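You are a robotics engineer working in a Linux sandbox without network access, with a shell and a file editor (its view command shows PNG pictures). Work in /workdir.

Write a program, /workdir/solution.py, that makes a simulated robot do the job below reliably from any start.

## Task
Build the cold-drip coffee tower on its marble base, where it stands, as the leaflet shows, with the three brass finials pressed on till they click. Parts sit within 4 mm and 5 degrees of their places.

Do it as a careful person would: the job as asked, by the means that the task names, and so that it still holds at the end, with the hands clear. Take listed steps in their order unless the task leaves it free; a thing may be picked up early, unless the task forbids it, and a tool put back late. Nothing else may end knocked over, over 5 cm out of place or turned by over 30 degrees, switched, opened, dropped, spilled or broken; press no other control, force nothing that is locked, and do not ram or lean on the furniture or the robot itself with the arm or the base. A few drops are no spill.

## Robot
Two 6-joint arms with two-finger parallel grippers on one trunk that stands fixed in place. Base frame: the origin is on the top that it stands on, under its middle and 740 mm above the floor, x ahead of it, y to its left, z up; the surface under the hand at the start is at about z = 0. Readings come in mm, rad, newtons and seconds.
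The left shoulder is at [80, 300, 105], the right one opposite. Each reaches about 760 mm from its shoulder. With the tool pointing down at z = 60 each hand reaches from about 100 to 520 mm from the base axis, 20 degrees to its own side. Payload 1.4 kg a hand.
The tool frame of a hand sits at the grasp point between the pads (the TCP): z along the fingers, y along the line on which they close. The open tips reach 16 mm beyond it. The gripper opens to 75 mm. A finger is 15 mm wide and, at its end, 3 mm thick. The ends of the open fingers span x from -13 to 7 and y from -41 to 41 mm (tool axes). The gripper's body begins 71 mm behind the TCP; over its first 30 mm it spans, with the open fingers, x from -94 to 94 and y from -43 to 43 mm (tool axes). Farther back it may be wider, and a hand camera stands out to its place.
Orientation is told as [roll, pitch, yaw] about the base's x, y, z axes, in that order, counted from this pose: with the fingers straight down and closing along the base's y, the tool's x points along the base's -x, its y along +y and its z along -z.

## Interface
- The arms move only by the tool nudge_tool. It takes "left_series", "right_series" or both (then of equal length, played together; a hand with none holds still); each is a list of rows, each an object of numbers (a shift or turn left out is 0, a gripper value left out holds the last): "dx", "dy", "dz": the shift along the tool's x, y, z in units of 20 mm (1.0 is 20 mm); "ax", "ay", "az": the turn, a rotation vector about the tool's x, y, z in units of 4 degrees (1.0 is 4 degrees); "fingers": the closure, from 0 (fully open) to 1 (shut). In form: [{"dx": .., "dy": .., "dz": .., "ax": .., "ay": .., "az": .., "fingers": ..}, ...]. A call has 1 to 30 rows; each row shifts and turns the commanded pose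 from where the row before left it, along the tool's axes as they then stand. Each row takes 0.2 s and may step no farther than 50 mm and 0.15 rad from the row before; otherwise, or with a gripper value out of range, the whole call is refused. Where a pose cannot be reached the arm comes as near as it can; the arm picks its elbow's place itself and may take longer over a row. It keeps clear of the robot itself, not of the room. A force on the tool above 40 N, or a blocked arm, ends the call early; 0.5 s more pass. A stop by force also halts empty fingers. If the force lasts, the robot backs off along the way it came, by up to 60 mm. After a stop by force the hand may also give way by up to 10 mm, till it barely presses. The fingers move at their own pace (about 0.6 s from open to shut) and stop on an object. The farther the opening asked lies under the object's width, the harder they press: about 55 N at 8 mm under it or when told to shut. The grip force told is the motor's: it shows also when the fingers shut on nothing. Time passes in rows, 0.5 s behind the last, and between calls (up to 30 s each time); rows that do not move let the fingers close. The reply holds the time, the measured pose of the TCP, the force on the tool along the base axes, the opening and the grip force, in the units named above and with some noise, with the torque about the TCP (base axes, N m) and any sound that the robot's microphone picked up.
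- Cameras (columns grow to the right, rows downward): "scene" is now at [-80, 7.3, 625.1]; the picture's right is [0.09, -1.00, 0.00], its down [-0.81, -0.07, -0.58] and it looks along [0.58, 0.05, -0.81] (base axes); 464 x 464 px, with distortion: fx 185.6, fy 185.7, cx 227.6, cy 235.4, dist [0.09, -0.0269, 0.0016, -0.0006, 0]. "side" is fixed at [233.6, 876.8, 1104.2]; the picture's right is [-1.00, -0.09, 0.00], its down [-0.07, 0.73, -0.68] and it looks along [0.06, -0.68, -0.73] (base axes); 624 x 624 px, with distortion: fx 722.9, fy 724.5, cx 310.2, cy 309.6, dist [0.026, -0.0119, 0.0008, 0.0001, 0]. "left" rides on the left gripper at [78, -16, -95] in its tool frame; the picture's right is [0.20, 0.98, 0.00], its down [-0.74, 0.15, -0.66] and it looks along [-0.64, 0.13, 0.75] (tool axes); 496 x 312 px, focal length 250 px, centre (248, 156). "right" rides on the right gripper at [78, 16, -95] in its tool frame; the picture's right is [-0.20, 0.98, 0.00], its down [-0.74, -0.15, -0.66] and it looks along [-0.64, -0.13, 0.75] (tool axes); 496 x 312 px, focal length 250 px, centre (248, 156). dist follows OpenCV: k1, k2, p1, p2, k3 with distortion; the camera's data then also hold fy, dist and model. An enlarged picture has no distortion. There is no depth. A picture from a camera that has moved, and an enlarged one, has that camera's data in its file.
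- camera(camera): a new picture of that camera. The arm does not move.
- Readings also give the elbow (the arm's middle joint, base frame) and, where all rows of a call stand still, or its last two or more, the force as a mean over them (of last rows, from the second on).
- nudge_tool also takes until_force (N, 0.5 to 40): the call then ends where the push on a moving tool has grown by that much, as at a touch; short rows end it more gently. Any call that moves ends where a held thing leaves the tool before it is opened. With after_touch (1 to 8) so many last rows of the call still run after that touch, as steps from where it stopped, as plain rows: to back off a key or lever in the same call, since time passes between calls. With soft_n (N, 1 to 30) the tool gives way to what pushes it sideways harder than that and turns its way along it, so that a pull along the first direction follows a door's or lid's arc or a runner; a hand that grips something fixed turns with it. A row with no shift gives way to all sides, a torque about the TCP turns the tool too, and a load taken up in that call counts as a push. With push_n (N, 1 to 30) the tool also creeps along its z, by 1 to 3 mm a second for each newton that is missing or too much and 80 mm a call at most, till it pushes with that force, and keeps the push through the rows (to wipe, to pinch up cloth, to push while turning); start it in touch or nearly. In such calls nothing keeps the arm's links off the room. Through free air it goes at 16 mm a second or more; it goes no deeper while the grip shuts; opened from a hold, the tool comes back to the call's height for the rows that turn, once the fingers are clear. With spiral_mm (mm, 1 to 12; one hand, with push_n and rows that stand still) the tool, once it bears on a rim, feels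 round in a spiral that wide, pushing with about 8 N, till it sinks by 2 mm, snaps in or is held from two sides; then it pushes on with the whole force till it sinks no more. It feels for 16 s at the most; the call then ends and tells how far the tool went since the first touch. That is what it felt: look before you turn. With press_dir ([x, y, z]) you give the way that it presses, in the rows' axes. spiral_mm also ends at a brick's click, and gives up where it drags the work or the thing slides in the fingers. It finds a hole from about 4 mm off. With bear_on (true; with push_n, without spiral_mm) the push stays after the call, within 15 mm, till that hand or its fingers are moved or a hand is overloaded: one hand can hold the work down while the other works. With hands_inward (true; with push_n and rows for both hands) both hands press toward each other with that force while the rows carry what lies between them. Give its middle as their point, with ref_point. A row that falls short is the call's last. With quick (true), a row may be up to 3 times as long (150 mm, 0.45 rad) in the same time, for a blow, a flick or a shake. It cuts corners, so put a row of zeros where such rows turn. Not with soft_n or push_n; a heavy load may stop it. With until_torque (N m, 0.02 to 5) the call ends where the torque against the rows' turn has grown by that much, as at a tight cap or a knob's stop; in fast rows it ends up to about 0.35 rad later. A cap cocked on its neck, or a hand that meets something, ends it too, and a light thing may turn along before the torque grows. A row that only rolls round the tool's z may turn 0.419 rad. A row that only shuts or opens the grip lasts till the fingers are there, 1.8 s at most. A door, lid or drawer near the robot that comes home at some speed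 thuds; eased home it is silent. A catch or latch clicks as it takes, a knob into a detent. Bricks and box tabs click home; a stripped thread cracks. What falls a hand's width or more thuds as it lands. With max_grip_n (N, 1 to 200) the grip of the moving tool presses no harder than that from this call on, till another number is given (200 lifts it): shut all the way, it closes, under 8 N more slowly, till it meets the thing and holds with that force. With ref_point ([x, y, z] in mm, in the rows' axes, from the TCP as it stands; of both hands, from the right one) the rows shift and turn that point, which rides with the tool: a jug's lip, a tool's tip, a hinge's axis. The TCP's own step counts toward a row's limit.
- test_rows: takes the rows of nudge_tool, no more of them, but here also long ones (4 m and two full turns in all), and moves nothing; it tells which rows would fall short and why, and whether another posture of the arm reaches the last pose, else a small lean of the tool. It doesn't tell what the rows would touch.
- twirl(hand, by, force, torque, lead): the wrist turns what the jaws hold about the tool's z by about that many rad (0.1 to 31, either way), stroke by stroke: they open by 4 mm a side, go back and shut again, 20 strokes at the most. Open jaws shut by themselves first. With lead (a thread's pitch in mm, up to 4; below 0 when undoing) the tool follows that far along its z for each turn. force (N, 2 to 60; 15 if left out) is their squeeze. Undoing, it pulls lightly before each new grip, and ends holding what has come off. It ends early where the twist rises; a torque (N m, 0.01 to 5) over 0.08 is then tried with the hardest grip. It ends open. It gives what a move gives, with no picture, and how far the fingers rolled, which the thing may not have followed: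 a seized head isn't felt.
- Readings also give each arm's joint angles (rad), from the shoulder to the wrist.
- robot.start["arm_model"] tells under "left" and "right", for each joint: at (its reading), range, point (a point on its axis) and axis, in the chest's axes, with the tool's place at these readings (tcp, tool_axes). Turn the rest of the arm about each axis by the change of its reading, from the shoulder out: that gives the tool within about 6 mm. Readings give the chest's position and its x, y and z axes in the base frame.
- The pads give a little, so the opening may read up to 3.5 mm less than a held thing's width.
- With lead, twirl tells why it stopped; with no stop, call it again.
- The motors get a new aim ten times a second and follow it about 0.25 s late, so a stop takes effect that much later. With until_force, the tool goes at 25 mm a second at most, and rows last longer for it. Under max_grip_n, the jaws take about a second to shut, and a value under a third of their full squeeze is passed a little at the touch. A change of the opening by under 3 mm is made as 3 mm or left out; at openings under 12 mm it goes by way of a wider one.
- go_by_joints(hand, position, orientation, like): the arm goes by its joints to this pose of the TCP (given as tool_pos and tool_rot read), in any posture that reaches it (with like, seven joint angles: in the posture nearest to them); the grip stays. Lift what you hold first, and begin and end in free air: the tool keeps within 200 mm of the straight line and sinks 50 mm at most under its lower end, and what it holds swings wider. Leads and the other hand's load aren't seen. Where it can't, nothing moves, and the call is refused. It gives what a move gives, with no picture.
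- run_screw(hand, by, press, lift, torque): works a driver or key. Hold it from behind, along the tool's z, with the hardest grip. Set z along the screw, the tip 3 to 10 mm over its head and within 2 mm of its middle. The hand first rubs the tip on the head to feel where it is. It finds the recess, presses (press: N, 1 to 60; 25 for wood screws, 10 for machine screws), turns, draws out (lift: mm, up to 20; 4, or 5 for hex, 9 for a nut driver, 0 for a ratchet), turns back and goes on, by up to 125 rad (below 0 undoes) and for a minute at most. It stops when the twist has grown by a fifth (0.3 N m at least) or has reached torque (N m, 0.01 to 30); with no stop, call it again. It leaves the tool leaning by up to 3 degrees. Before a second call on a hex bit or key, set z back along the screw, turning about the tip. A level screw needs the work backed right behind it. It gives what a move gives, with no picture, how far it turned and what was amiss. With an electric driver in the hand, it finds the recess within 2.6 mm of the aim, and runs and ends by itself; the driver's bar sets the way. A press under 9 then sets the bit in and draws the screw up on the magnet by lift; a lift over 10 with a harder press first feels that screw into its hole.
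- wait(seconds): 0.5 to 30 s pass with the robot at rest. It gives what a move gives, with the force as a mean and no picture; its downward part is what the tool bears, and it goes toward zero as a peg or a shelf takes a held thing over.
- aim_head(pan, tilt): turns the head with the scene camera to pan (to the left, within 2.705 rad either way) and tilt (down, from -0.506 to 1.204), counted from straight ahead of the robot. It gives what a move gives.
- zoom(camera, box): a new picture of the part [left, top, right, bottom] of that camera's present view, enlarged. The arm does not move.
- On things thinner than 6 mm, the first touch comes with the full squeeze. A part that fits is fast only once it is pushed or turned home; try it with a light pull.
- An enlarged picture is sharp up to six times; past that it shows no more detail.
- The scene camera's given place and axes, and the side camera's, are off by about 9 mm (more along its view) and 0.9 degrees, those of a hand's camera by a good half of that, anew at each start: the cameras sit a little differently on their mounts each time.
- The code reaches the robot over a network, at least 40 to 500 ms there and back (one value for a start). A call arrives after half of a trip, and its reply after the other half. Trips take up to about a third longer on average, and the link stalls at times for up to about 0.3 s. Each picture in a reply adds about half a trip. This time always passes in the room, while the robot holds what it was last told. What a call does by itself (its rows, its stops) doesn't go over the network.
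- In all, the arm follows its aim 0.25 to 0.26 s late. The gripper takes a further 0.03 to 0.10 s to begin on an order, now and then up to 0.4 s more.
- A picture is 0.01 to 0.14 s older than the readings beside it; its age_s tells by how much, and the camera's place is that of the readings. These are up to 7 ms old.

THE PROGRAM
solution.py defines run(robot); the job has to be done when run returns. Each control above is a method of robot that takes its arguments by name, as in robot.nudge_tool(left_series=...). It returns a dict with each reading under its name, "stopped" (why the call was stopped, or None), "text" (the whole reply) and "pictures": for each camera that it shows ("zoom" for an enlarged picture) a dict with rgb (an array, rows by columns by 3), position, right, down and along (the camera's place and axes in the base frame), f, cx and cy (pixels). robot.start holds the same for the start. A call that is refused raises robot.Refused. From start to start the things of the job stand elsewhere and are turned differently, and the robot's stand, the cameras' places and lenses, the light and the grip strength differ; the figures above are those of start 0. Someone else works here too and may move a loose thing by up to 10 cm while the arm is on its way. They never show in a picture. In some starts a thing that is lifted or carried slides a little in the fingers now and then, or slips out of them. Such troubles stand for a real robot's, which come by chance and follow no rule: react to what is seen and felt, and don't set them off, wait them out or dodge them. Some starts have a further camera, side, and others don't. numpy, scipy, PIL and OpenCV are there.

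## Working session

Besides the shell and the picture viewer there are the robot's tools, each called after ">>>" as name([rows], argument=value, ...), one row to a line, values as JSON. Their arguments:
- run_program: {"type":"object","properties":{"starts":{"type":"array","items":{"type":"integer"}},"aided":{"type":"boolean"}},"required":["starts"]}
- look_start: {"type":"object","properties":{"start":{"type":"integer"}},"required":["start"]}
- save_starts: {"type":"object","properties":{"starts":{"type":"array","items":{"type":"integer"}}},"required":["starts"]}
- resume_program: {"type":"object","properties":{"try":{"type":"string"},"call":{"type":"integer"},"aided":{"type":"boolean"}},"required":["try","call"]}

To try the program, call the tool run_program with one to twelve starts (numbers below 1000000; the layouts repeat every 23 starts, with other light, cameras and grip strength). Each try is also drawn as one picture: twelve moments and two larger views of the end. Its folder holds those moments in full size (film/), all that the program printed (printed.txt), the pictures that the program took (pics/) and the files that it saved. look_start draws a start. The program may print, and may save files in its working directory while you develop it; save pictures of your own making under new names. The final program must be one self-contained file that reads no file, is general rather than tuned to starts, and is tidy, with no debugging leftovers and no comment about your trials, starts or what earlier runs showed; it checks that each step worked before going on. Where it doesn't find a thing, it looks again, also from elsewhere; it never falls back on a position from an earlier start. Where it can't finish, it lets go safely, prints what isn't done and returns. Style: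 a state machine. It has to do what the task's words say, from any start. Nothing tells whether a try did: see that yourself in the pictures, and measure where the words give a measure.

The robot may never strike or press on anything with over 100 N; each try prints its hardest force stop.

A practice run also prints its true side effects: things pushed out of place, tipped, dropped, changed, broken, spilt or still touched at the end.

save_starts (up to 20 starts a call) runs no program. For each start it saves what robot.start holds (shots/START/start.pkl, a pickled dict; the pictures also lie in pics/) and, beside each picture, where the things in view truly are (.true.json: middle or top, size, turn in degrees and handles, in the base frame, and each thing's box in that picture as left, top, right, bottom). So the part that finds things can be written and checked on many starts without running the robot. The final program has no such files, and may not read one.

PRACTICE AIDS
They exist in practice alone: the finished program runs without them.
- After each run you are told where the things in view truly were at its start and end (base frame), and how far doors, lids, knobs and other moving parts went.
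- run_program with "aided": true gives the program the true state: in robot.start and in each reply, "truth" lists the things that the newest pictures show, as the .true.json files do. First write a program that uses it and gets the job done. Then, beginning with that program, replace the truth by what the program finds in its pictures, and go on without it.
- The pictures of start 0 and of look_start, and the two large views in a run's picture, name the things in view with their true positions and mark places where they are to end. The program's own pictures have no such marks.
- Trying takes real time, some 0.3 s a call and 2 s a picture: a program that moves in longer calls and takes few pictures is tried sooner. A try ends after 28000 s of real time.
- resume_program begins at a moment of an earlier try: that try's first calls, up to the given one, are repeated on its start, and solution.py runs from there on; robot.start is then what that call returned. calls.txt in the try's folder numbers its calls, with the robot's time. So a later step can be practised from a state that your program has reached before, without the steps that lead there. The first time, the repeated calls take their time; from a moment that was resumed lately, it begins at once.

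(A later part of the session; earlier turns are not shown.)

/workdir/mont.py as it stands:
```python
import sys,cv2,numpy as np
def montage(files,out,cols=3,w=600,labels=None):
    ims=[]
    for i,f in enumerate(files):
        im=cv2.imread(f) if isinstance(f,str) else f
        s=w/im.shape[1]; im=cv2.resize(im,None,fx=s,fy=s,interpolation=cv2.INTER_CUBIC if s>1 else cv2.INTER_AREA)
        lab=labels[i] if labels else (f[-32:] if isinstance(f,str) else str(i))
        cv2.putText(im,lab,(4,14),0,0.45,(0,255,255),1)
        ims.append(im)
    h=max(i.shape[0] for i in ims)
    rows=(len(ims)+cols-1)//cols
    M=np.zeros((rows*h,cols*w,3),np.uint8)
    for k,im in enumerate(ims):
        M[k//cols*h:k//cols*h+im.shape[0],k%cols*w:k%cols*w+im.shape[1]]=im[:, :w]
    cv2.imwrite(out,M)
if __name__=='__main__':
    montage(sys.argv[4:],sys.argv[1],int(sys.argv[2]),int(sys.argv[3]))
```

>>> run_program(starts=[13,1,2], aided=true)

```text
start 13: the program ran to its end; ended at 191 s after 121 calls; force stops 0; side effects: tower long0 is still touched; picture: runs/015_start13/film.png
truly, at the start (base frame, mm): long post middle [308.0, 192.0, 79.0], turned -90.0 degrees; short post middle [308.0, -92.0, 71.0], turned -90.0 degrees; long post middle [362.0, 192.0, 79.0], turned -90.0 degrees; short post middle [362.0, -92.0, 71.0], turned -90.0 degrees; long post middle [416.0, 192.0, 79.0], turned -90.0 degrees; short post middle [416.0, -92.0, 71.0], turned -90.0 degrees; round shelf middle [360.0, 322.0, 25.0], turned -90.0 degrees; round shelf middle [360.0, -222.0, 25.0], turned -90.0 degrees; carafe middle [508.0, 210.0, 54.0], turned -90.0 degrees; brew cup middle [508.0, 305.0, 59.0], turned -90.0 degrees; water tank middle [508.0, -110.0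, 68.0], turned -90.0 degrees; filter disc middle [498.0, 412.0, 32.0], turned 72.0 degrees; drip screen middle [508.0, -288.0, 19.0], turned -90.0 degrees; tank lid middle [627.0, -211.0, 17.0], turned 12.0 degrees; brass finial middle [223.0, 226.0, 11.0], turned -63.0 degrees; brass finial middle [241.0, 167.0, 11.0], turned -21.0 degrees
truly, at the end (base frame, mm): long post middle [492.0, 50.0, 109.0], turned -105.0 degrees; short post middle [308.0, -92.0, 71.0], turned -90.0 degrees; long post middle [362.0, 192.0, 79.0], turned -90.0 degrees; short post middle [362.0, -92.0, 71.0], turned -90.0 degrees; long post middle [416.0, 192.0, 79.0], turned -90.0 degrees; short post middle [416.0, -92.0, 71.0], turned -90.0 degrees; round shelf middle [360.0, 322.0, 25.0], turned -90.0 degrees; round shelf middle [360.0, -222.0, 25.0], turned -90.0 degrees; carafe middle [431.0, 49.0, 74.0], turned -60.0 degrees; brew cup middle [508.0, 305.0, 59.0], turned -90.0 degrees; water tank middle [508.0, -110.0, 68.0], turned -90.0 degrees; filter disc middle [498.0, 412.0, 32.0], turned 72.0 degrees; drip screen middle [508.0, -288.0, 19.0], turned -90.0 degrees; tank lid middle [627.0, -211.0, 17.0], turned 12.0 degrees; brass finial middle [221.0, 225.0, 11.0], turned -126.0 degrees; brass finial middle [241.0, 167.0, 11.0], turned -21.0 degrees
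the long post 1 does not go into its place

start 1: the program ran to its end; ended at 194 s after 115 calls; force stops 0; side effects: tower long0 is still touched; picture: runs/015_start1/film.png
truly, at the start (base frame, mm): long post middle [308.0, 92.0, 79.0], turned -90.0 degrees; short post middle [308.0, -192.0, 71.0], turned -90.0 degrees; long post middle [362.0, 92.0, 79.0], turned -90.0 degrees; short post middle [362.0, -192.0, 71.0], turned -90.0 degrees; long post middle [416.0, 92.0, 79.0], turned -90.0 degrees; short post middle [416.0, -192.0, 71.0], turned -90.0 degrees; round shelf middle [360.0, 222.0, 25.0], turned -90.0 degrees; round shelf middle [360.0, -322.0, 25.0], turned -90.0 degrees; carafe middle [501.0, 97.0, 54.0], turned -80.0 degrees; brew cup middle [508.0, 205.0, 59.0], turned -90.0 degrees; water tank middle [508.0, -210.0, 68.0], turned -90.0 degrees; filter disc middle [513.0, 329.0, 30.0], turned 81.0 degrees; drip screen middle [508.0, -388.0, 19.0], turned -90.0 degrees; tank lid middle [636.0, -363.0, 17.0], turned 141.0 degrees; brass finial middle [226.0, 83.0, 11.0], turned -128.0 degrees; brass finial middle [252.0, -66.0, 11.0], turned 20.0 degrees
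truly, at the end (base frame, mm): long post middle [492.0, -50.0, 106.0], turned -120.0 degrees; short post middle [308.0, -192.0, 71.0], turned -90.0 degrees; long post middle [362.0, 92.0, 79.0], turned -90.0 degrees; short post middle [362.0, -192.0, 71.0], turned -90.0 degrees; long post middle [416.0, 92.0, 79.0], turned -90.0 degrees; short post middle [416.0, -192.0, 71.0], turned -90.0 degrees; round shelf middle [360.0, 222.0, 25.0], turned -90.0 degrees; round shelf middle [360.0, -322.0, 25.0], turned -90.0 degrees; carafe middle [430.0, -50.0, 74.0], turned -120.0 degrees; brew cup middle [508.0, 205.0, 59.0], turned -90.0 degrees; water tank middle [508.0, -210.0, 68.0], turned -90.0 degrees; filter disc middle [513.0, 329.0, 30.0], turned 81.0 degrees; drip screen middle [508.0, -388.0, 19.0], turned -90.0 degrees; tank lid middle [636.0, -363.0, 17.0], turned 141.0 degrees; brass finial middle [224.0, 84.0, 11.0], turned 169.0 degrees; brass finial middle [252.0, -66.0, 11.0], turned 20.0 degrees
the long post 1 does not go into its place

start 2: the program ran to its end; ended at 888 s after 563 calls; force stops 0; side effects: tower finial0 is still touched; picture: runs/015_start2/film.png
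truly, at the start (base frame, mm): long post middle [308.0, 142.0, 79.0], turned -90.0 degrees; short post middle [308.0, -142.0, 71.0], turned -90.0 degrees; long post middle [362.0, 142.0, 79.0], turned -90.0 degrees; short post middle [362.0, -142.0, 71.0], turned -90.0 degrees; long post middle [416.0, 142.0, 79.0], turned -90.0 degrees; short post middle [416.0, -142.0, 71.0], turned -90.0 degrees; round shelf middle [360.0, 272.0, 25.0], turned -90.0 degrees; round shelf middle [360.0, -272.0, 25.0], turned -90.0 degrees; carafe middle [508.0, 160.0, 54.0], turned -90.0 degrees; brew cup middle [508.0, 255.0, 59.0], turned -90.0 degrees; water tank middle [508.0, -160.0, 68.0], turned -90.0 degrees; filter disc middle [501.0, 368.0, 32.0], turned -177.0 degrees; drip screen middle [508.0, -338.0, 19.0], turned -90.0 degrees; tank lid middle [546.0, -244.0, 25.0], turned 28.0 degrees; brass finial middle [206.0, 136.0, 11.0], turned -160.0 degrees; brass finial middle [231.0, 50.0, 11.0], turned -172.0 degrees
truly, at the end (base frame, mm): long post middle [492.0, 0.0, 99.0], turned -90.0 degrees; short post middle [493.0, 0.0, 221.0], turned -75.0 degrees; long post middle [399.0, -54.0, 99.0], turned -90.0 degrees; short post middle [400.0, 53.0, 221.0], turned -89.0 degrees; short post middle [399.0, -54.0, 221.0], turned -75.0 degrees; round shelf middle [430.0, 0.0, 268.0], turned -90.0 degrees; round shelf middle [430.0, 0.0, 153.0], turned -90.0 degrees; carafe middle [430.0, -2.0, 74.0], turned -60.0 degrees; brew cup middle [430.0, 1.0, 171.0], turned -133.0 degrees; water tank middle [508.0, -160.0, 68.0], turned -90.0 degrees; drip screen middle [430.0, 1.0, 222.0], turned 15.0 degrees; tank lid middle [546.0, -244.0, 25.0], turned 28.0 degrees;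 brass finial middle [493.0, 1.0, 287.0], turned 105.0 degrees; brass finial middle [231.0, 50.0, 11.0], turned -172.0 degrees; brass finial middle [208.0, -96.0, 11.0], turned 119.0 degrees; marble base middle [430.0, 0.0, 24.0], turned -90.0 degrees
in call
    self.readings = reply = getattr(self.robot, control)(**arguments)
                            ~~~~~~~~~~~~~~~~~~~~~~~~~~~~^^^^^^^^^^^^^
           ~~~~~~~~~~~~^^
Refused: row 1 steps farther than a row can; nothing moved
```

```bash
cd /workdir/runs && awk '/long post 1/{p=1} p' 015_start13/log.txt | awk '/SEAT/{p=1} p' | cut -c1-160; echo; awk '/long post 1/{p=1} p' 015_start1/log.txt | awk '/SEAT/{p=1} p' | cut -c1-160;  echo; grep -v "steer\|REACH\|GRASP\|CARRY\|RELEASE\|CHECK\|SEAT" 015_start2/log.txt | awk '/long post 1/{p=1} p' | grep -v "^   v" | cut -c1-130 | sed 's/  */ /g'
```

```text
[SEAT] t=170 cpu=21 call=98
   steer [-0.1 -0.3 -8.2] [0.7 0.5 0.1]
   steer [1.2 0.1 0.6] [-0.2  0.1  0. ]
   v027 l long:0.80
   v028 r marble:0.38 long:0.52
   offset [-0.7  1.  16.3] [-0.   0.1 -0.1] F [-0.69  0.19 -0.86]
   steer [ 0.5 -1.  -2.3] [ 0.  -0.1  0.1]
   steer [-0.5 -0.1 -0. ] [ 0.  -0.1  0.1]
   down to 9.0 reads [ 1.  -0.4 11.5] [-0.1 -0.  -0.1] F [ 0.1 -0.4 -0.3] stalls 0
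   down to 6.5 reads [ 2.8 -2.1 11. ] [-0.4 -0.5  0.1] F [-0.3 -0.3  2.3] stalls 1
   down to 6.0 reads [ 3.5 -1.1 11.3] [-0.3 -0.5 -0.1] F [ 1.4 -0.5  0.7] stalls 2
   v029 l long:0.82
   v030 r marble:0.36 long:0.50
   offset [ 4.  -0.8 11.9] [-0.1 -0.2 -0.1] F [ 0.21 -0.31  0.22]
   down to 6.9 reads [ 0.3 -0.  11.9] [ 0.  -0.1  0. ] F [ 1.6 -0.2 -0.1] stalls 3
   down to 6.9 reads [ 0.2 -0.3 11.8] [ 0.  -0.1 -0.1] F [ 1.7 -0.5  1.7] stalls 4
   v031 l long:0.78
   v032 r marble:0.35 long:0.45
   offset [ 0.5 -0.7 11.3] [-0.1 -0.4 -0.1] F [ 0.93 -0.69  1.66]
   down to 6.3 reads [ 0.2  0.6 11.4] [-0.2 -0.3 -0. ] F [ 0.  -0.9  0.2] stalls 5
   down to 6.4 reads [-2.4  0.8 11. ] [ 0.2  0.2 -0.1] F [-1.6  1.  -0.3] stalls 6
   v033 l long:0.80
   v034 r marble:0.35 long:0.52
   offset [-0.2  4.  11.9] [0.7 0.1 0.2] F [-0.86  0.78 -0.54]
   down to 6.9 reads [-2.3  0.2 11.3] [0.1 0.5 0.3] F [0.7 0.2 0.2] stalls 7

[SEAT] t=170 cpu=19 call=92
   steer [ 1.5 -2.  -9.7] [-0.6  2.2  0.2]
   steer [1.1 1.  1.6] [ 0.3 -0.3  0.2]
   v025 r long:0.75
   v026 l marble:0.69 long:0.87
   offset [-1.3  1.  16.7] [0.3 0.4 0.9] F [-0.46 -0.32 -0.8 ]
   steer [ 0.7 -0.6 -2.7] [-0.3 -0.4 -0.9]
   steer [-0.3  0.   0.3] [-0.1  0.1 -0.1]
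   down to 8.7 reads [ 1.1 -0.1 10.2] [ 0.1 -0.2 -0. ] F [0.7 0.  0.5] stalls 0
   down to 5.2 reads [0.7 0.2 9.6] [ 0.1 -0.1  0. ] F [-1.4  0.2  0.9] stalls 1
   down to 4.6 reads [0.7 0.1 9.7] [ 0.1 -0.1  0. ] F [-0.5  0.7  0.2] stalls 2
   v027 r long:0.77
   v028 l marble:0.68 long:0.87
   offset [ 1.   0.3 10.3] [ 0.2 -0.1  0. ] F [-0.54  0.18  1.21]
   down to 5.3 reads [ 0.6  0.6 10.1] [ 0.1 -0.2 -0. ] F [-1.  -0.3  0.6] stalls 3
   down to 5.1 reads [ 0.2  0.9 10.1] [ 0.1 -0.2 -0. ] F [-0.4  0.4  0.7] stalls 4
   v029 r long:0.78
   v030 l marble:0.68 long:0.87
   offset [ 0.5  0.7 10.3] [ 0.1 -0.1 -0. ] F [-0.46  0.07  0.8 ]
   down to 5.3 reads [ 0.5  0.5 10.2] [ 0.1 -0.1 -0. ] F [ 0.1 -0.2  1.4] stalls 5
   down to 5.2 reads [-0.  -0.4  8.8] [0.  0.2 0. ] F [-0.7  0.1 -0.6] stalls 6
   v031 r long:0.77
   v032 l marble:0.67 long:0.87
   offset [-0.7  0.5  8.9] [0.2 0.3 0.1] F [-0.37  0.09 -0.19]
   down to 3.9 reads [-0.8  0.6  7.5] [-0.   0.2  0.1] F [ 0.5  0.6 -0.4] stalls 7

long post 1 left cost 1.1 slant 50 (92, 18.6, 3, 0)
 gap 17.8 for 18.6
 in hand [-0.3 0.1 -0.5] [-0.2 -0.3 0.2] gap 17.8
 offset [ 1.5 -2.8 24.4] [-0.5 0.2 0. ] F [-0.6 0.27 -1. ]
 offset [-0.1 0.8 14.8] [0.3 0.2 0. ] F [ 0.91 -0.72 -0.12]
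 down to 9.8 reads [ 0. 0.8 11.2] [0.1 0.1 0.1] F [ 1.2 -0.4 0. ] stalls 0
 down to 6.2 reads [ 0.4 -0.5 9.7] [-0.1 -0.1 -0. ] F [ 0.3 -0.1 1.4] stalls 1
 down to 4.7 reads [ 0.5 -0.2 9.5] [-0.3 -0.3 -0. ] F [-0.2 -0.1 1.4] stalls 2
 offset [ 0.4 -0.5 9.2] [-0.3 -0.2 -0.1] F [-0.28 0.03 0.77]
 down to 4.2 reads [-0.3 -0.1 4.9] [ 0.1 0.1 -0.1] F [-0.5 0.3 0. ] stalls 0
 down to -3.0 reads [-0.1 -0. -0.3] [ 0.2 0.3 -0.1] F [-0.2 0.1 1.2] stalls 0
 offset [ 0.1 -0.2 -0.5] [-0.2 0.2 0. ] F [ 0.4 -0.14 -0.23]
[CHOOSE] t=202 cpu=22 call=116
long post 3 left cost 0.9 slant 60 (75, 18.6, 3, 0)
 gap 17.8 for 18.6
 in hand [-0. -0.1 -1.6] [-0.2 -0.6 0.2] gap 17.8
 offset [ 1.5 -0.9 23.6] [ 0.1 -0.1 -0.2] F [ 0.1 0.56 -0.53]
 offset [ 0.6 1.4 16.9] [-0. 0.1 0.2] F [ 0.15 0.46 -0.16]
 down to 9.6 reads [-0.6 0.3 9.7] [0.1 0.2 0. ] F [-0.3 -0.9 -0.3] stalls 0
 down to 4.7 reads [-0.2 0.2 4.3] [ 0.2 -0. 0.1] F [ 0.1 -0.2 0.3] stalls 0
 down to -3.0 reads [ 0.4 0.4 -0.2] [-0. -0. 0.1] F [-1. 0.4 2. ] stalls 0
 offset [-0.3 -0.5 -0.2] [-0. 0.1 -0. ] F [ 0.52 -0.62 0.04]
[CHOOSE] t=255 cpu=28 call=150
long post 2 left cost 0.9 slant 60 (75, 18.6, 3, 0)
 gap 17.8 for 18.6
 in hand [ 0.5 -0.3 -0.4] [-0.1 -0.5 -0. ] gap 17.8
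 offset [ 0.4 0.5 23.6] [ 0.2 0.2 -0.2] F [-0.49 0.62 -0.39]
 offset [-0.2 0.5 16.4] [0.3 0.2 0.2] F [-0.12 0.11 -0.11]
 down to 9.3 reads [ 0.1 -0.8 10. ] [ 0. -0. -0.1] F [-0.5 -0.4 -0.7] stalls 0
 down to 5.0 reads [ 1. -0.1 8.9] [-0.1 -0.2 0.1] F [-0.9 0.7 2.6] stalls 1
 down to 3.9 reads [ 0.8 -0.4 8.7] [-0.1 -0.2 0. ] F [-0.7 1.7 2.1] stalls 2
 offset [ 1.2 -0.1 8.1] [-0. -0.3 -0. ] F [-0.77 1.14 2.01]
 down to 3.1 reads [ 1. -0.1 7.9] [-0. -0.3 0.1] F [-1.6 0.6 2. ] stalls 3
 down to 2.9 reads [ 1. -0. 7.8] [-0. -0.3 0.1] F [-1.1 0.7 1.9] stalls 4
 offset [1.2 0.1 8. ] [ 0. -0.3 0. ] F [-1.14 1.03 1.54]
 down to 3.0 reads [-0.2 -0. 6.7] [-0.1 0.1 0.2] F [0.3 0.8 1. ] stalls 5
 down to 1.7 reads [0.4 0.6 6.3] [-0.1 0.1 0.1] F [0.8 0.1 0. ] stalls 6
 offset [0. 0.5 6. ] [-0. 0.2 0.1] F [ 0.25 -0.12 -0.04]
 down to 1.0 reads [-0.7 0.1 3.9] [0.1 0.1 0.1] F [ 1.5 -0.6 0. ] stalls 0
 down to -3.0 reads [-0.1 0.2 -1.3] [-0. 0.2 0. ] F [0.5 0.4 0.1] stalls 0
 offset [-0. -0.1 -1.3] [0.2 0.2 0. ] F [ 0.52 0. -0.12]
[CHOOSE] t=325 cpu=35 call=202
lower shelf right cost 0.6 slant 40 (8, 58, 8, 47)
 gap 53.3 for 58
 in hand [ 0.2 -0.9 -0.1] [0.1 0.1 0.2] gap 53.3
 offset [-0.3 0.7 34.7] [ 0. 0.1 -0.1] F [-0.59 -0.64 -1.51]
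 offset [-0.5 0.5 27.3] [-0.2 0.4 -0. ] F [ 0.45 0.56 -0.46]
 down to 18.9 reads [-0.1 0.5 18.9] [-0.1 -0. 0.2] F [ 1.2 -0.4 -0.9] stalls 0
 down to 13.9 reads [-0.2 -0.6 14.7] [ 0.1 -0.1 -0.2] F [ 0.9 0.4 -0.9] stalls 0
 down to 2.7 reads [-0.1 -0.1 3.5] [-0.1 -0.1 -0.1] F [ 0.5 0.5 -0.8] stalls 0
 down to -3.0 reads [0.9 0.3 0.6] [ 0.2 -0.3 0.1] F [2. 2.4 0.9] stalls 0
 offset [-0.5 0.5 0.4] [-0.1 0.2 0.1] F [ 0.02 -0.27 -0.22]
[CHOOSE] t=389 cpu=41 call=243
brew cup left cost 0.6 slant 45 (70, 56, 0, 0)
 gap 56.4 for 56
 in hand [-0.5 0.2 0.2] [ 0. -1.3 -0. ] gap 56.4
 offset [-0.6 2.1 45.6] [0.3 0.5 0.3] F [ 0.09 0.03 -0.73]
 offset [-0.8 1.3 36.2] [0.4 0.4 0. ] F [ 0.93 -0.48 0. ]
 down to 30.2 reads [ 0.2 0.3 30.5] [ 0.1 0. -0. ] F [ 0.5 -0.4 0.8] stalls 0
 down to 25.5 reads [-0.3 0.2 26.5] [ 0. -0. -0.] F [ 1.3 -1. 0.6] stalls 0
 down to 14.5 reads [ 0.1 -0. 14.6] [0.1 0.1 0. ] F [-0.1 0. -0.8] stalls 0
 down to 2.6 reads [-0.8 0.1 2.4] [0.1 0.1 0. ] F [-0.1 0.1 -0.7] stalls 0
 down to -3.0 reads [ 2.2 -0.4 0.6] [-0.5 -0.5 0.1] F [-1.2 1.5 -2. ] stalls 0
 offset [0.6 0.3 0.2] [0.2 0.1 0. ] F [ 0.72 -0.18 0.15]
[CHOOSE] t=451 cpu=45 call=283
filter disc left cost 1.8 slant 40 (43, 14, 9, 0)
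 gap 12.7 for 14
 in hand [ 0. -0. -0.] [ 0.2 -0.1 -0.1] gap 12.7
 offset [ 0.2 1. 59.4] [1.8 2. 0. ] F [-0.79 0.52 -0.55]
 offset [-2.6 1.6 60.8] [ 0.5 0.5 -0.1] F [-0.23 0.06 -0.38]
 down to 55.4 reads [ 1. -0.3 53.7] [0.2 0.2 0.1] F [ 1. -0.3 0.4] stalls 0
 down to 48.7 reads [-0.1 -1. 46.6] [-0.1 -0.2 -0. ] F [ 1.4 -0.5 0.6] stalls 0
 down to 34.6 reads [ 0.1 -0. 33.6] [-0.1 -0.2 0.1] F [ 1. -0.7 0.4] stalls 0
 down to 21.6 reads [-0.9 -0.1 19. ] [ 0.1 -0.1 -0. ] F [ 0.1 0.4 -0.8] stalls 0
 down to 7.0 reads [-0.9 -0.1 4.4] [ 0.1 0.2 -0.1] F [0.9 0. 0.8] stalls 0
 offset [-0.1 -0.6 1.5] [-0. -0.3 0. ] F [-0.82 0.67 -1.08]
[CHOOSE] t=517 cpu=51 call=326
drip screen right cost 1.7 slant 45 (21, 30, 9, 0)
 gap 28.8 for 30
 in hand [ 1.1 -0.2 -0.3] [0.3 0.7 0.1] gap 28.8
 offset [-0.7 -1.9 19.8] [-0.1 -0. 0.3] F [-0.1 -0.25 -0.78]
 offset [-0.1 0.1 10.6] [ 0.1 -0. 0.2] F [0.52 0.59 0.19]
 down to 2.3 reads [0.1 0.1 0.5] [ 0. -0. 0.] F [ 0.6 -0.4 0. ] stalls 0
 offset [ 0. 0.1 -0.5] [ 0.2 0.2 -0. ] F [-0.4 -0.11 -0.6 ]
[CHOOSE] t=580 cpu=56 call=364
short post 1 left cost 0.9 slant 60 (75, 18.6, 3, 0)
 gap 17.8 for 18.6
 in hand [ 0.4 0.4 -0.1] [-0.1 -0.8 0.5] gap 17.8
 offset [-0.1 0.9 26.8] [ 0.2 0.3 -0.1] F [-0.28 0.15 -0.42]
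 offset [ 0.2 0.7 14.8] [ 0.3 0.4 -0. ] F [ 0.28 -0.45 -0.49]
 down to 8.0 reads [ 0.8 -0.5 10.6] [-0.1 -0.1 0. ] F [ 1.3 -0.2 0.8] stalls 0
 down to 5.6 reads [ 0.9 -0.4 10.5] [-0.2 -0.4 0.1] F [ 0. -0.3 -0.3] stalls 1
 down to 5.5 reads [-0.5 -0. 9.9] [-0.2 -0.3 -0. ] F [ 0. -0.5 -0.3] stalls 2
 offset [-0.4 0.2 10.4] [-0.3 -0.2 0.1] F [-0.24 0.07 -0.35]
 down to 5.4 reads [-0.5 -0.1 6.3] [ 0.2 0.5 -0.1] F [-0.4 0.3 -1. ] stalls 0
 down to -3.0 reads [ 0.2 -1. 0.9] [-0.1 -0.1 -0.1] F [ 0.1 -0.1 1.1] stalls 0
 down to -3.0 reads [ 0.4 -0.7 0.8] [-0.2 -0.2 -0.1] F [ 1.1 0.7 -0.4] stalls 1
 down to -3.0 reads [-0.1 -0.6 0.7] [-0.3 -0.4 0. ] F [0.3 0.1 1.4] stalls 2
 offset [ 0. -0.7 0.8] [-0.4 -0.3 -0.1] F [ 0.27 -0.04 0.54]
 offset [ 0.1 -0.5 0.7] [-0.2 0.3 -0. ] F [ 0.67 -0.43 0.17]
[CHOOSE] t=649 cpu=62 call=412
short post 2 left cost 0.8 slant 60 (58, 18.6, 3, 0)
 gap 17.8 for 18.6
 in hand [-0.6 -0.1 0.4] [-0. -1.5 0.2] gap 17.8
 offset [-2.2 1.3 24.7] [0.2 1.8 0.3] F [-0.05 0.15 -0.2 ]
 offset [ 0.6 1.4 16.1] [0.2 0.5 0.5] F [0.47 0.04 0.08]
 down to 10.2 reads [ 0.9 0. 10.8] [-0.1 -0.2 0.1] F [0. 0.2 1. ] stalls 0
 down to 5.8 reads [ 2.6 -1.1 10.9] [-0.5 -0.9 0. ] F [0.6 0.2 1.7] stalls 1
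 down to 5.9 reads [-1.9 1.5 4.8] [ 0.5 0.5 -0.1] F [ 0.1 0.2 -1.1] stalls 0
 down to -3.0 reads [ 1.1 -1.1 0.7] [-0.2 -0.1 0.1] F [1. 0.1 1.5] stalls 0
 offset [ 0.6 -0. 0.3] [-0.3 0.2 -0. ] F [ 0.37 -0.27 0.42]
[CHOOSE] t=709 cpu=67 call=450
short post 3 right cost 0.7 slant 55 (58, 18.6, 3, 0)
 gap 17.8 for 18.6
 in hand [-0.2 0.2 -0. ] [ 0.2 -0.7 -0. ] gap 17.8
 offset [-1.5 -0.1 25.3] [-0.6 0.9 0.2] F [-0.3 -0.56 -1.09]
 offset [-0.9 0.2 15.9] [-0.4 0.7 0. ] F [0.47 0.46 0.1 ]
 down to 9.6 reads [0.6 0.4 9.8] [ 0.1 -0.2 0.1] F [0.2 0.7 0. ] stalls 0
 down to 4.8 reads [-0.1 0.2 5. ] [ 0. -0.1 0.1] F [1. 0.1 0.3] stalls 0
 down to -3.0 reads [1.9 0.9 0.7] [ 0.3 -0.6 0.1] F [-0.3 -1.1 1.9] stalls 0
 offset [-0.4 0.9 0.5] [0.2 0.2 0. ] F [-0.02 0.11 -0.16]
[CHOOSE] t=765 cpu=73 call=484
upper shelf left cost 1.6 slant 50 (8, 58, 8, 47)
 gap 54.7 for 58
 in hand [ 0.9 -1. -0.9] [ 0.8 -0.4 0.9] gap 54.7
 offset [-2.6 3.9 34.2] [ 0.4 0.3 -0.2] F [-0.43 0.7 -1.28]
 offset [-0.2 0.9 24.7] [ 0.4 0.5 -0.2] F [ 0.44 -0.41 -0.24]
 down to 19.1 reads [-0.1 -0. 18.8] [ 0. 0.1 -0. ] F [ 1. -0.1 -1.3] stalls 0
 down to 13.8 reads [ 1.2 0.7 12.8] [ 0. -0. 0.2] F [-0.8 0.4 -1.8] stalls 0
 down to 0.8 reads [-0.6 -0.6 0.7] [-0.1 0. -0. ] F [-0.3 0.5 -0.5] stalls 0
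 offset [-0.9 0. 0.2] [-0. -0.1 -0.2] F [-0.37 0.54 -0.63]
[CHOOSE] t=822 cpu=78 call=521
finial 1 left cost 1.6 slant 75 (17, 22, 8, 0)
 gap 20.9 for 22
 in hand [-1.2 -0.1 0.1] [ 0.3 0.6 -0.7] gap 20.9
 offset [-2.6 0.7 25.8] [ 0.6 0.1 -0.3] F [-0.79 0.22 -0.97]
 offset [-1. -0.5 15.3] [ 0.3 0.3 -0.3] F [ 0.33 0.02 -0.44]
 down to 9.5 reads [-0.7 -1.3 10.3] [-0.1 -0.1 -0.3] F [3.2 0. 1.3] stalls 0
 down to 5.3 reads [0.2 0.1 5.3] [0. 0. 0.2] F [ 0.5 0.5 -0.2] stalls 0
 down to -3.0 reads [ 0.5 -0.5 1.8] [-0.1 -0.6 0. ] F [0.2 0. 0.7] stalls 0
 down to -3.0 reads [ 0.7 -1. 1.8] [-0.5 -0.7 -0.1] F [1.4 0.2 1.4] stalls 1
 down to -3.0 reads [-0.6 0.4 1.9] [ 0.2 -0.3 -0.1] F [-1.1 -0.5 -1. ] stalls 2
 offset [-0.7 -0.4 2.5] [ 0.3 -0.8 -0.2] F [-0.77 0.07 -0.35]
 press 3 reads [-0.7 1.3 2.1] [0.6 2. 0.5] F [-0.1 -0.1 0.9]
 press 6 reads [ 0.4 -0.2 0.7] [0.6 1.4 0.4] F [-1.7 -0.1 4.6]
 press 9 reads [ 1.4 1. -0.4] [0.4 1.3 0.6] F [ 1.4 -1. 8.1]
 press 12 reads [ 1. 0.9 -1.6] [0.6 1.5 0.5] F [-0.4 -1. 11. ]
Traceback (most recent call last):
 File "solution.py", line 1550, in run
 Job(robot).run()
 ~~~~~~~~~~~~~~^^
 File "solution.py", line 1288, in run
 state = getattr(self, state.name.lower())()
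 File "solution.py", line 1434, in seat
 self.hands.slide(arm, self.target(self.offset()[2]), learn=0)
 ~~~~~~~~~~~~~~~~^^^^^^^^^^^^^^^^^^^^^^^^^^^^^^^^^^^^^^^^^^^^^
 File "solution.py", line 1053, in slide
 return self.follow(arm, arm.joints(twist(arm.tool(), np.linspace(0, 1, count + 1)[1:, None] * step)), **options)
 ~~~~~~~~~~~^^^^^^^^^^^^^^^^^^^^^^^^^^^^^^^^^^^^^^^^^^^^^^^^^^^^^^^^^^^^^^^^^^^^^^^^^^^^^^^^^^^^^^^^^^^^^^
 File "solution.py", line 1024, in follow
 done = self.play(arm, np.clip(commands, JOINT_LOW + 0.004, JOINT_HIGH - 0.004))
 File "solution.py", line 1007, in play
 reply = self.call('nudge_tool', **{f'{arm.side}_series': rows[first:first + 30]}, **options)
 File "solution.py", line 993, in call
 self.readings = reply = getattr(self.robot, control)(**arguments)
 ~~~~~~~~~~~~~~~~~~~~~~~~~~~~^^^^^^^^^^^^^
Refused: row 1 steps farther than a row can; nothing moved
```

```bash
cd /workdir && ls && wc -l src/*.py dbg.py && cat build.sh lib.py
```

```text
_all.py
arm0.py
ba.py
ba0.pkl
ba1.pkl
ba2.pkl
build.sh
cal.pkl
close2.pkl
dbg.py
dev.py
kin.py
lib.py
mont.py
old
pics
plot.py
runs
shots
solution.py
src
start0
survey.py
survey2.py
t1.py
t10.py
t2.py
t3.py
t4.py
t5.py
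t6.py
t7.py
t8.py
t9.py
v
vis.py
x1.py
x2.py
xarm.py
  120 src/a_geometry.py
  195 src/b_shapes.py
  176 src/c_arm.py
  158 src/d_view.py
  152 src/e_world.py
  169 src/g_paths.py
  119 src/h_hands.py
  144 src/i_grasps.py
  226 src/k_job.py
   93 dbg.py
 1552 total
#!/bin/bash
# build.sh dev [state.pkl] | final
cd /workdir
if [ "$1" = dev ]; then (cat src/*.py dbg.py; echo "RESUME = '$2'") > solution.py
else cat src/*.py | grep -v '#dbg$' > solution.py; fi
python -c "import ast;ast.parse(open('/workdir/solution.py').read())"; wc -l solution.py
import glob,pickle,time,json,sys,os
exec(compile(''.join(open(f).read() for f in sorted(glob.glob('/workdir/src/*.py'))),'/workdir/_all.py','exec'))
open('/workdir/_all.py','w').write(''.join(open(f).read() for f in sorted(glob.glob('/workdir/src/*.py'))))
from mont import montage
np.set_printoptions(suppress=True,linewidth=170,precision=2)
def draw(world,view,things=None,scale=2,flip=True):
    rgb=view.picture['rgb']
    im=cv2.resize((255*(rgb[:,:,::-1]/255)**0.7).astype(np.uint8),None,fx=scale,fy=scale,interpolation=cv2.INTER_CUBIC)
    for t in (world.things if things is None else things):
        o=Outline(view,t.kind,t.pose,world.hidden_test(view,t))
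        for p in (o.pixels+0.5)*scale-0.5: cv2.circle(im,(int(p[0]*16),int(p[1]*16)),12,(0,255,0),-1,cv2.LINE_AA,4)
    return im[::-1,::-1].copy() if flip else im
```

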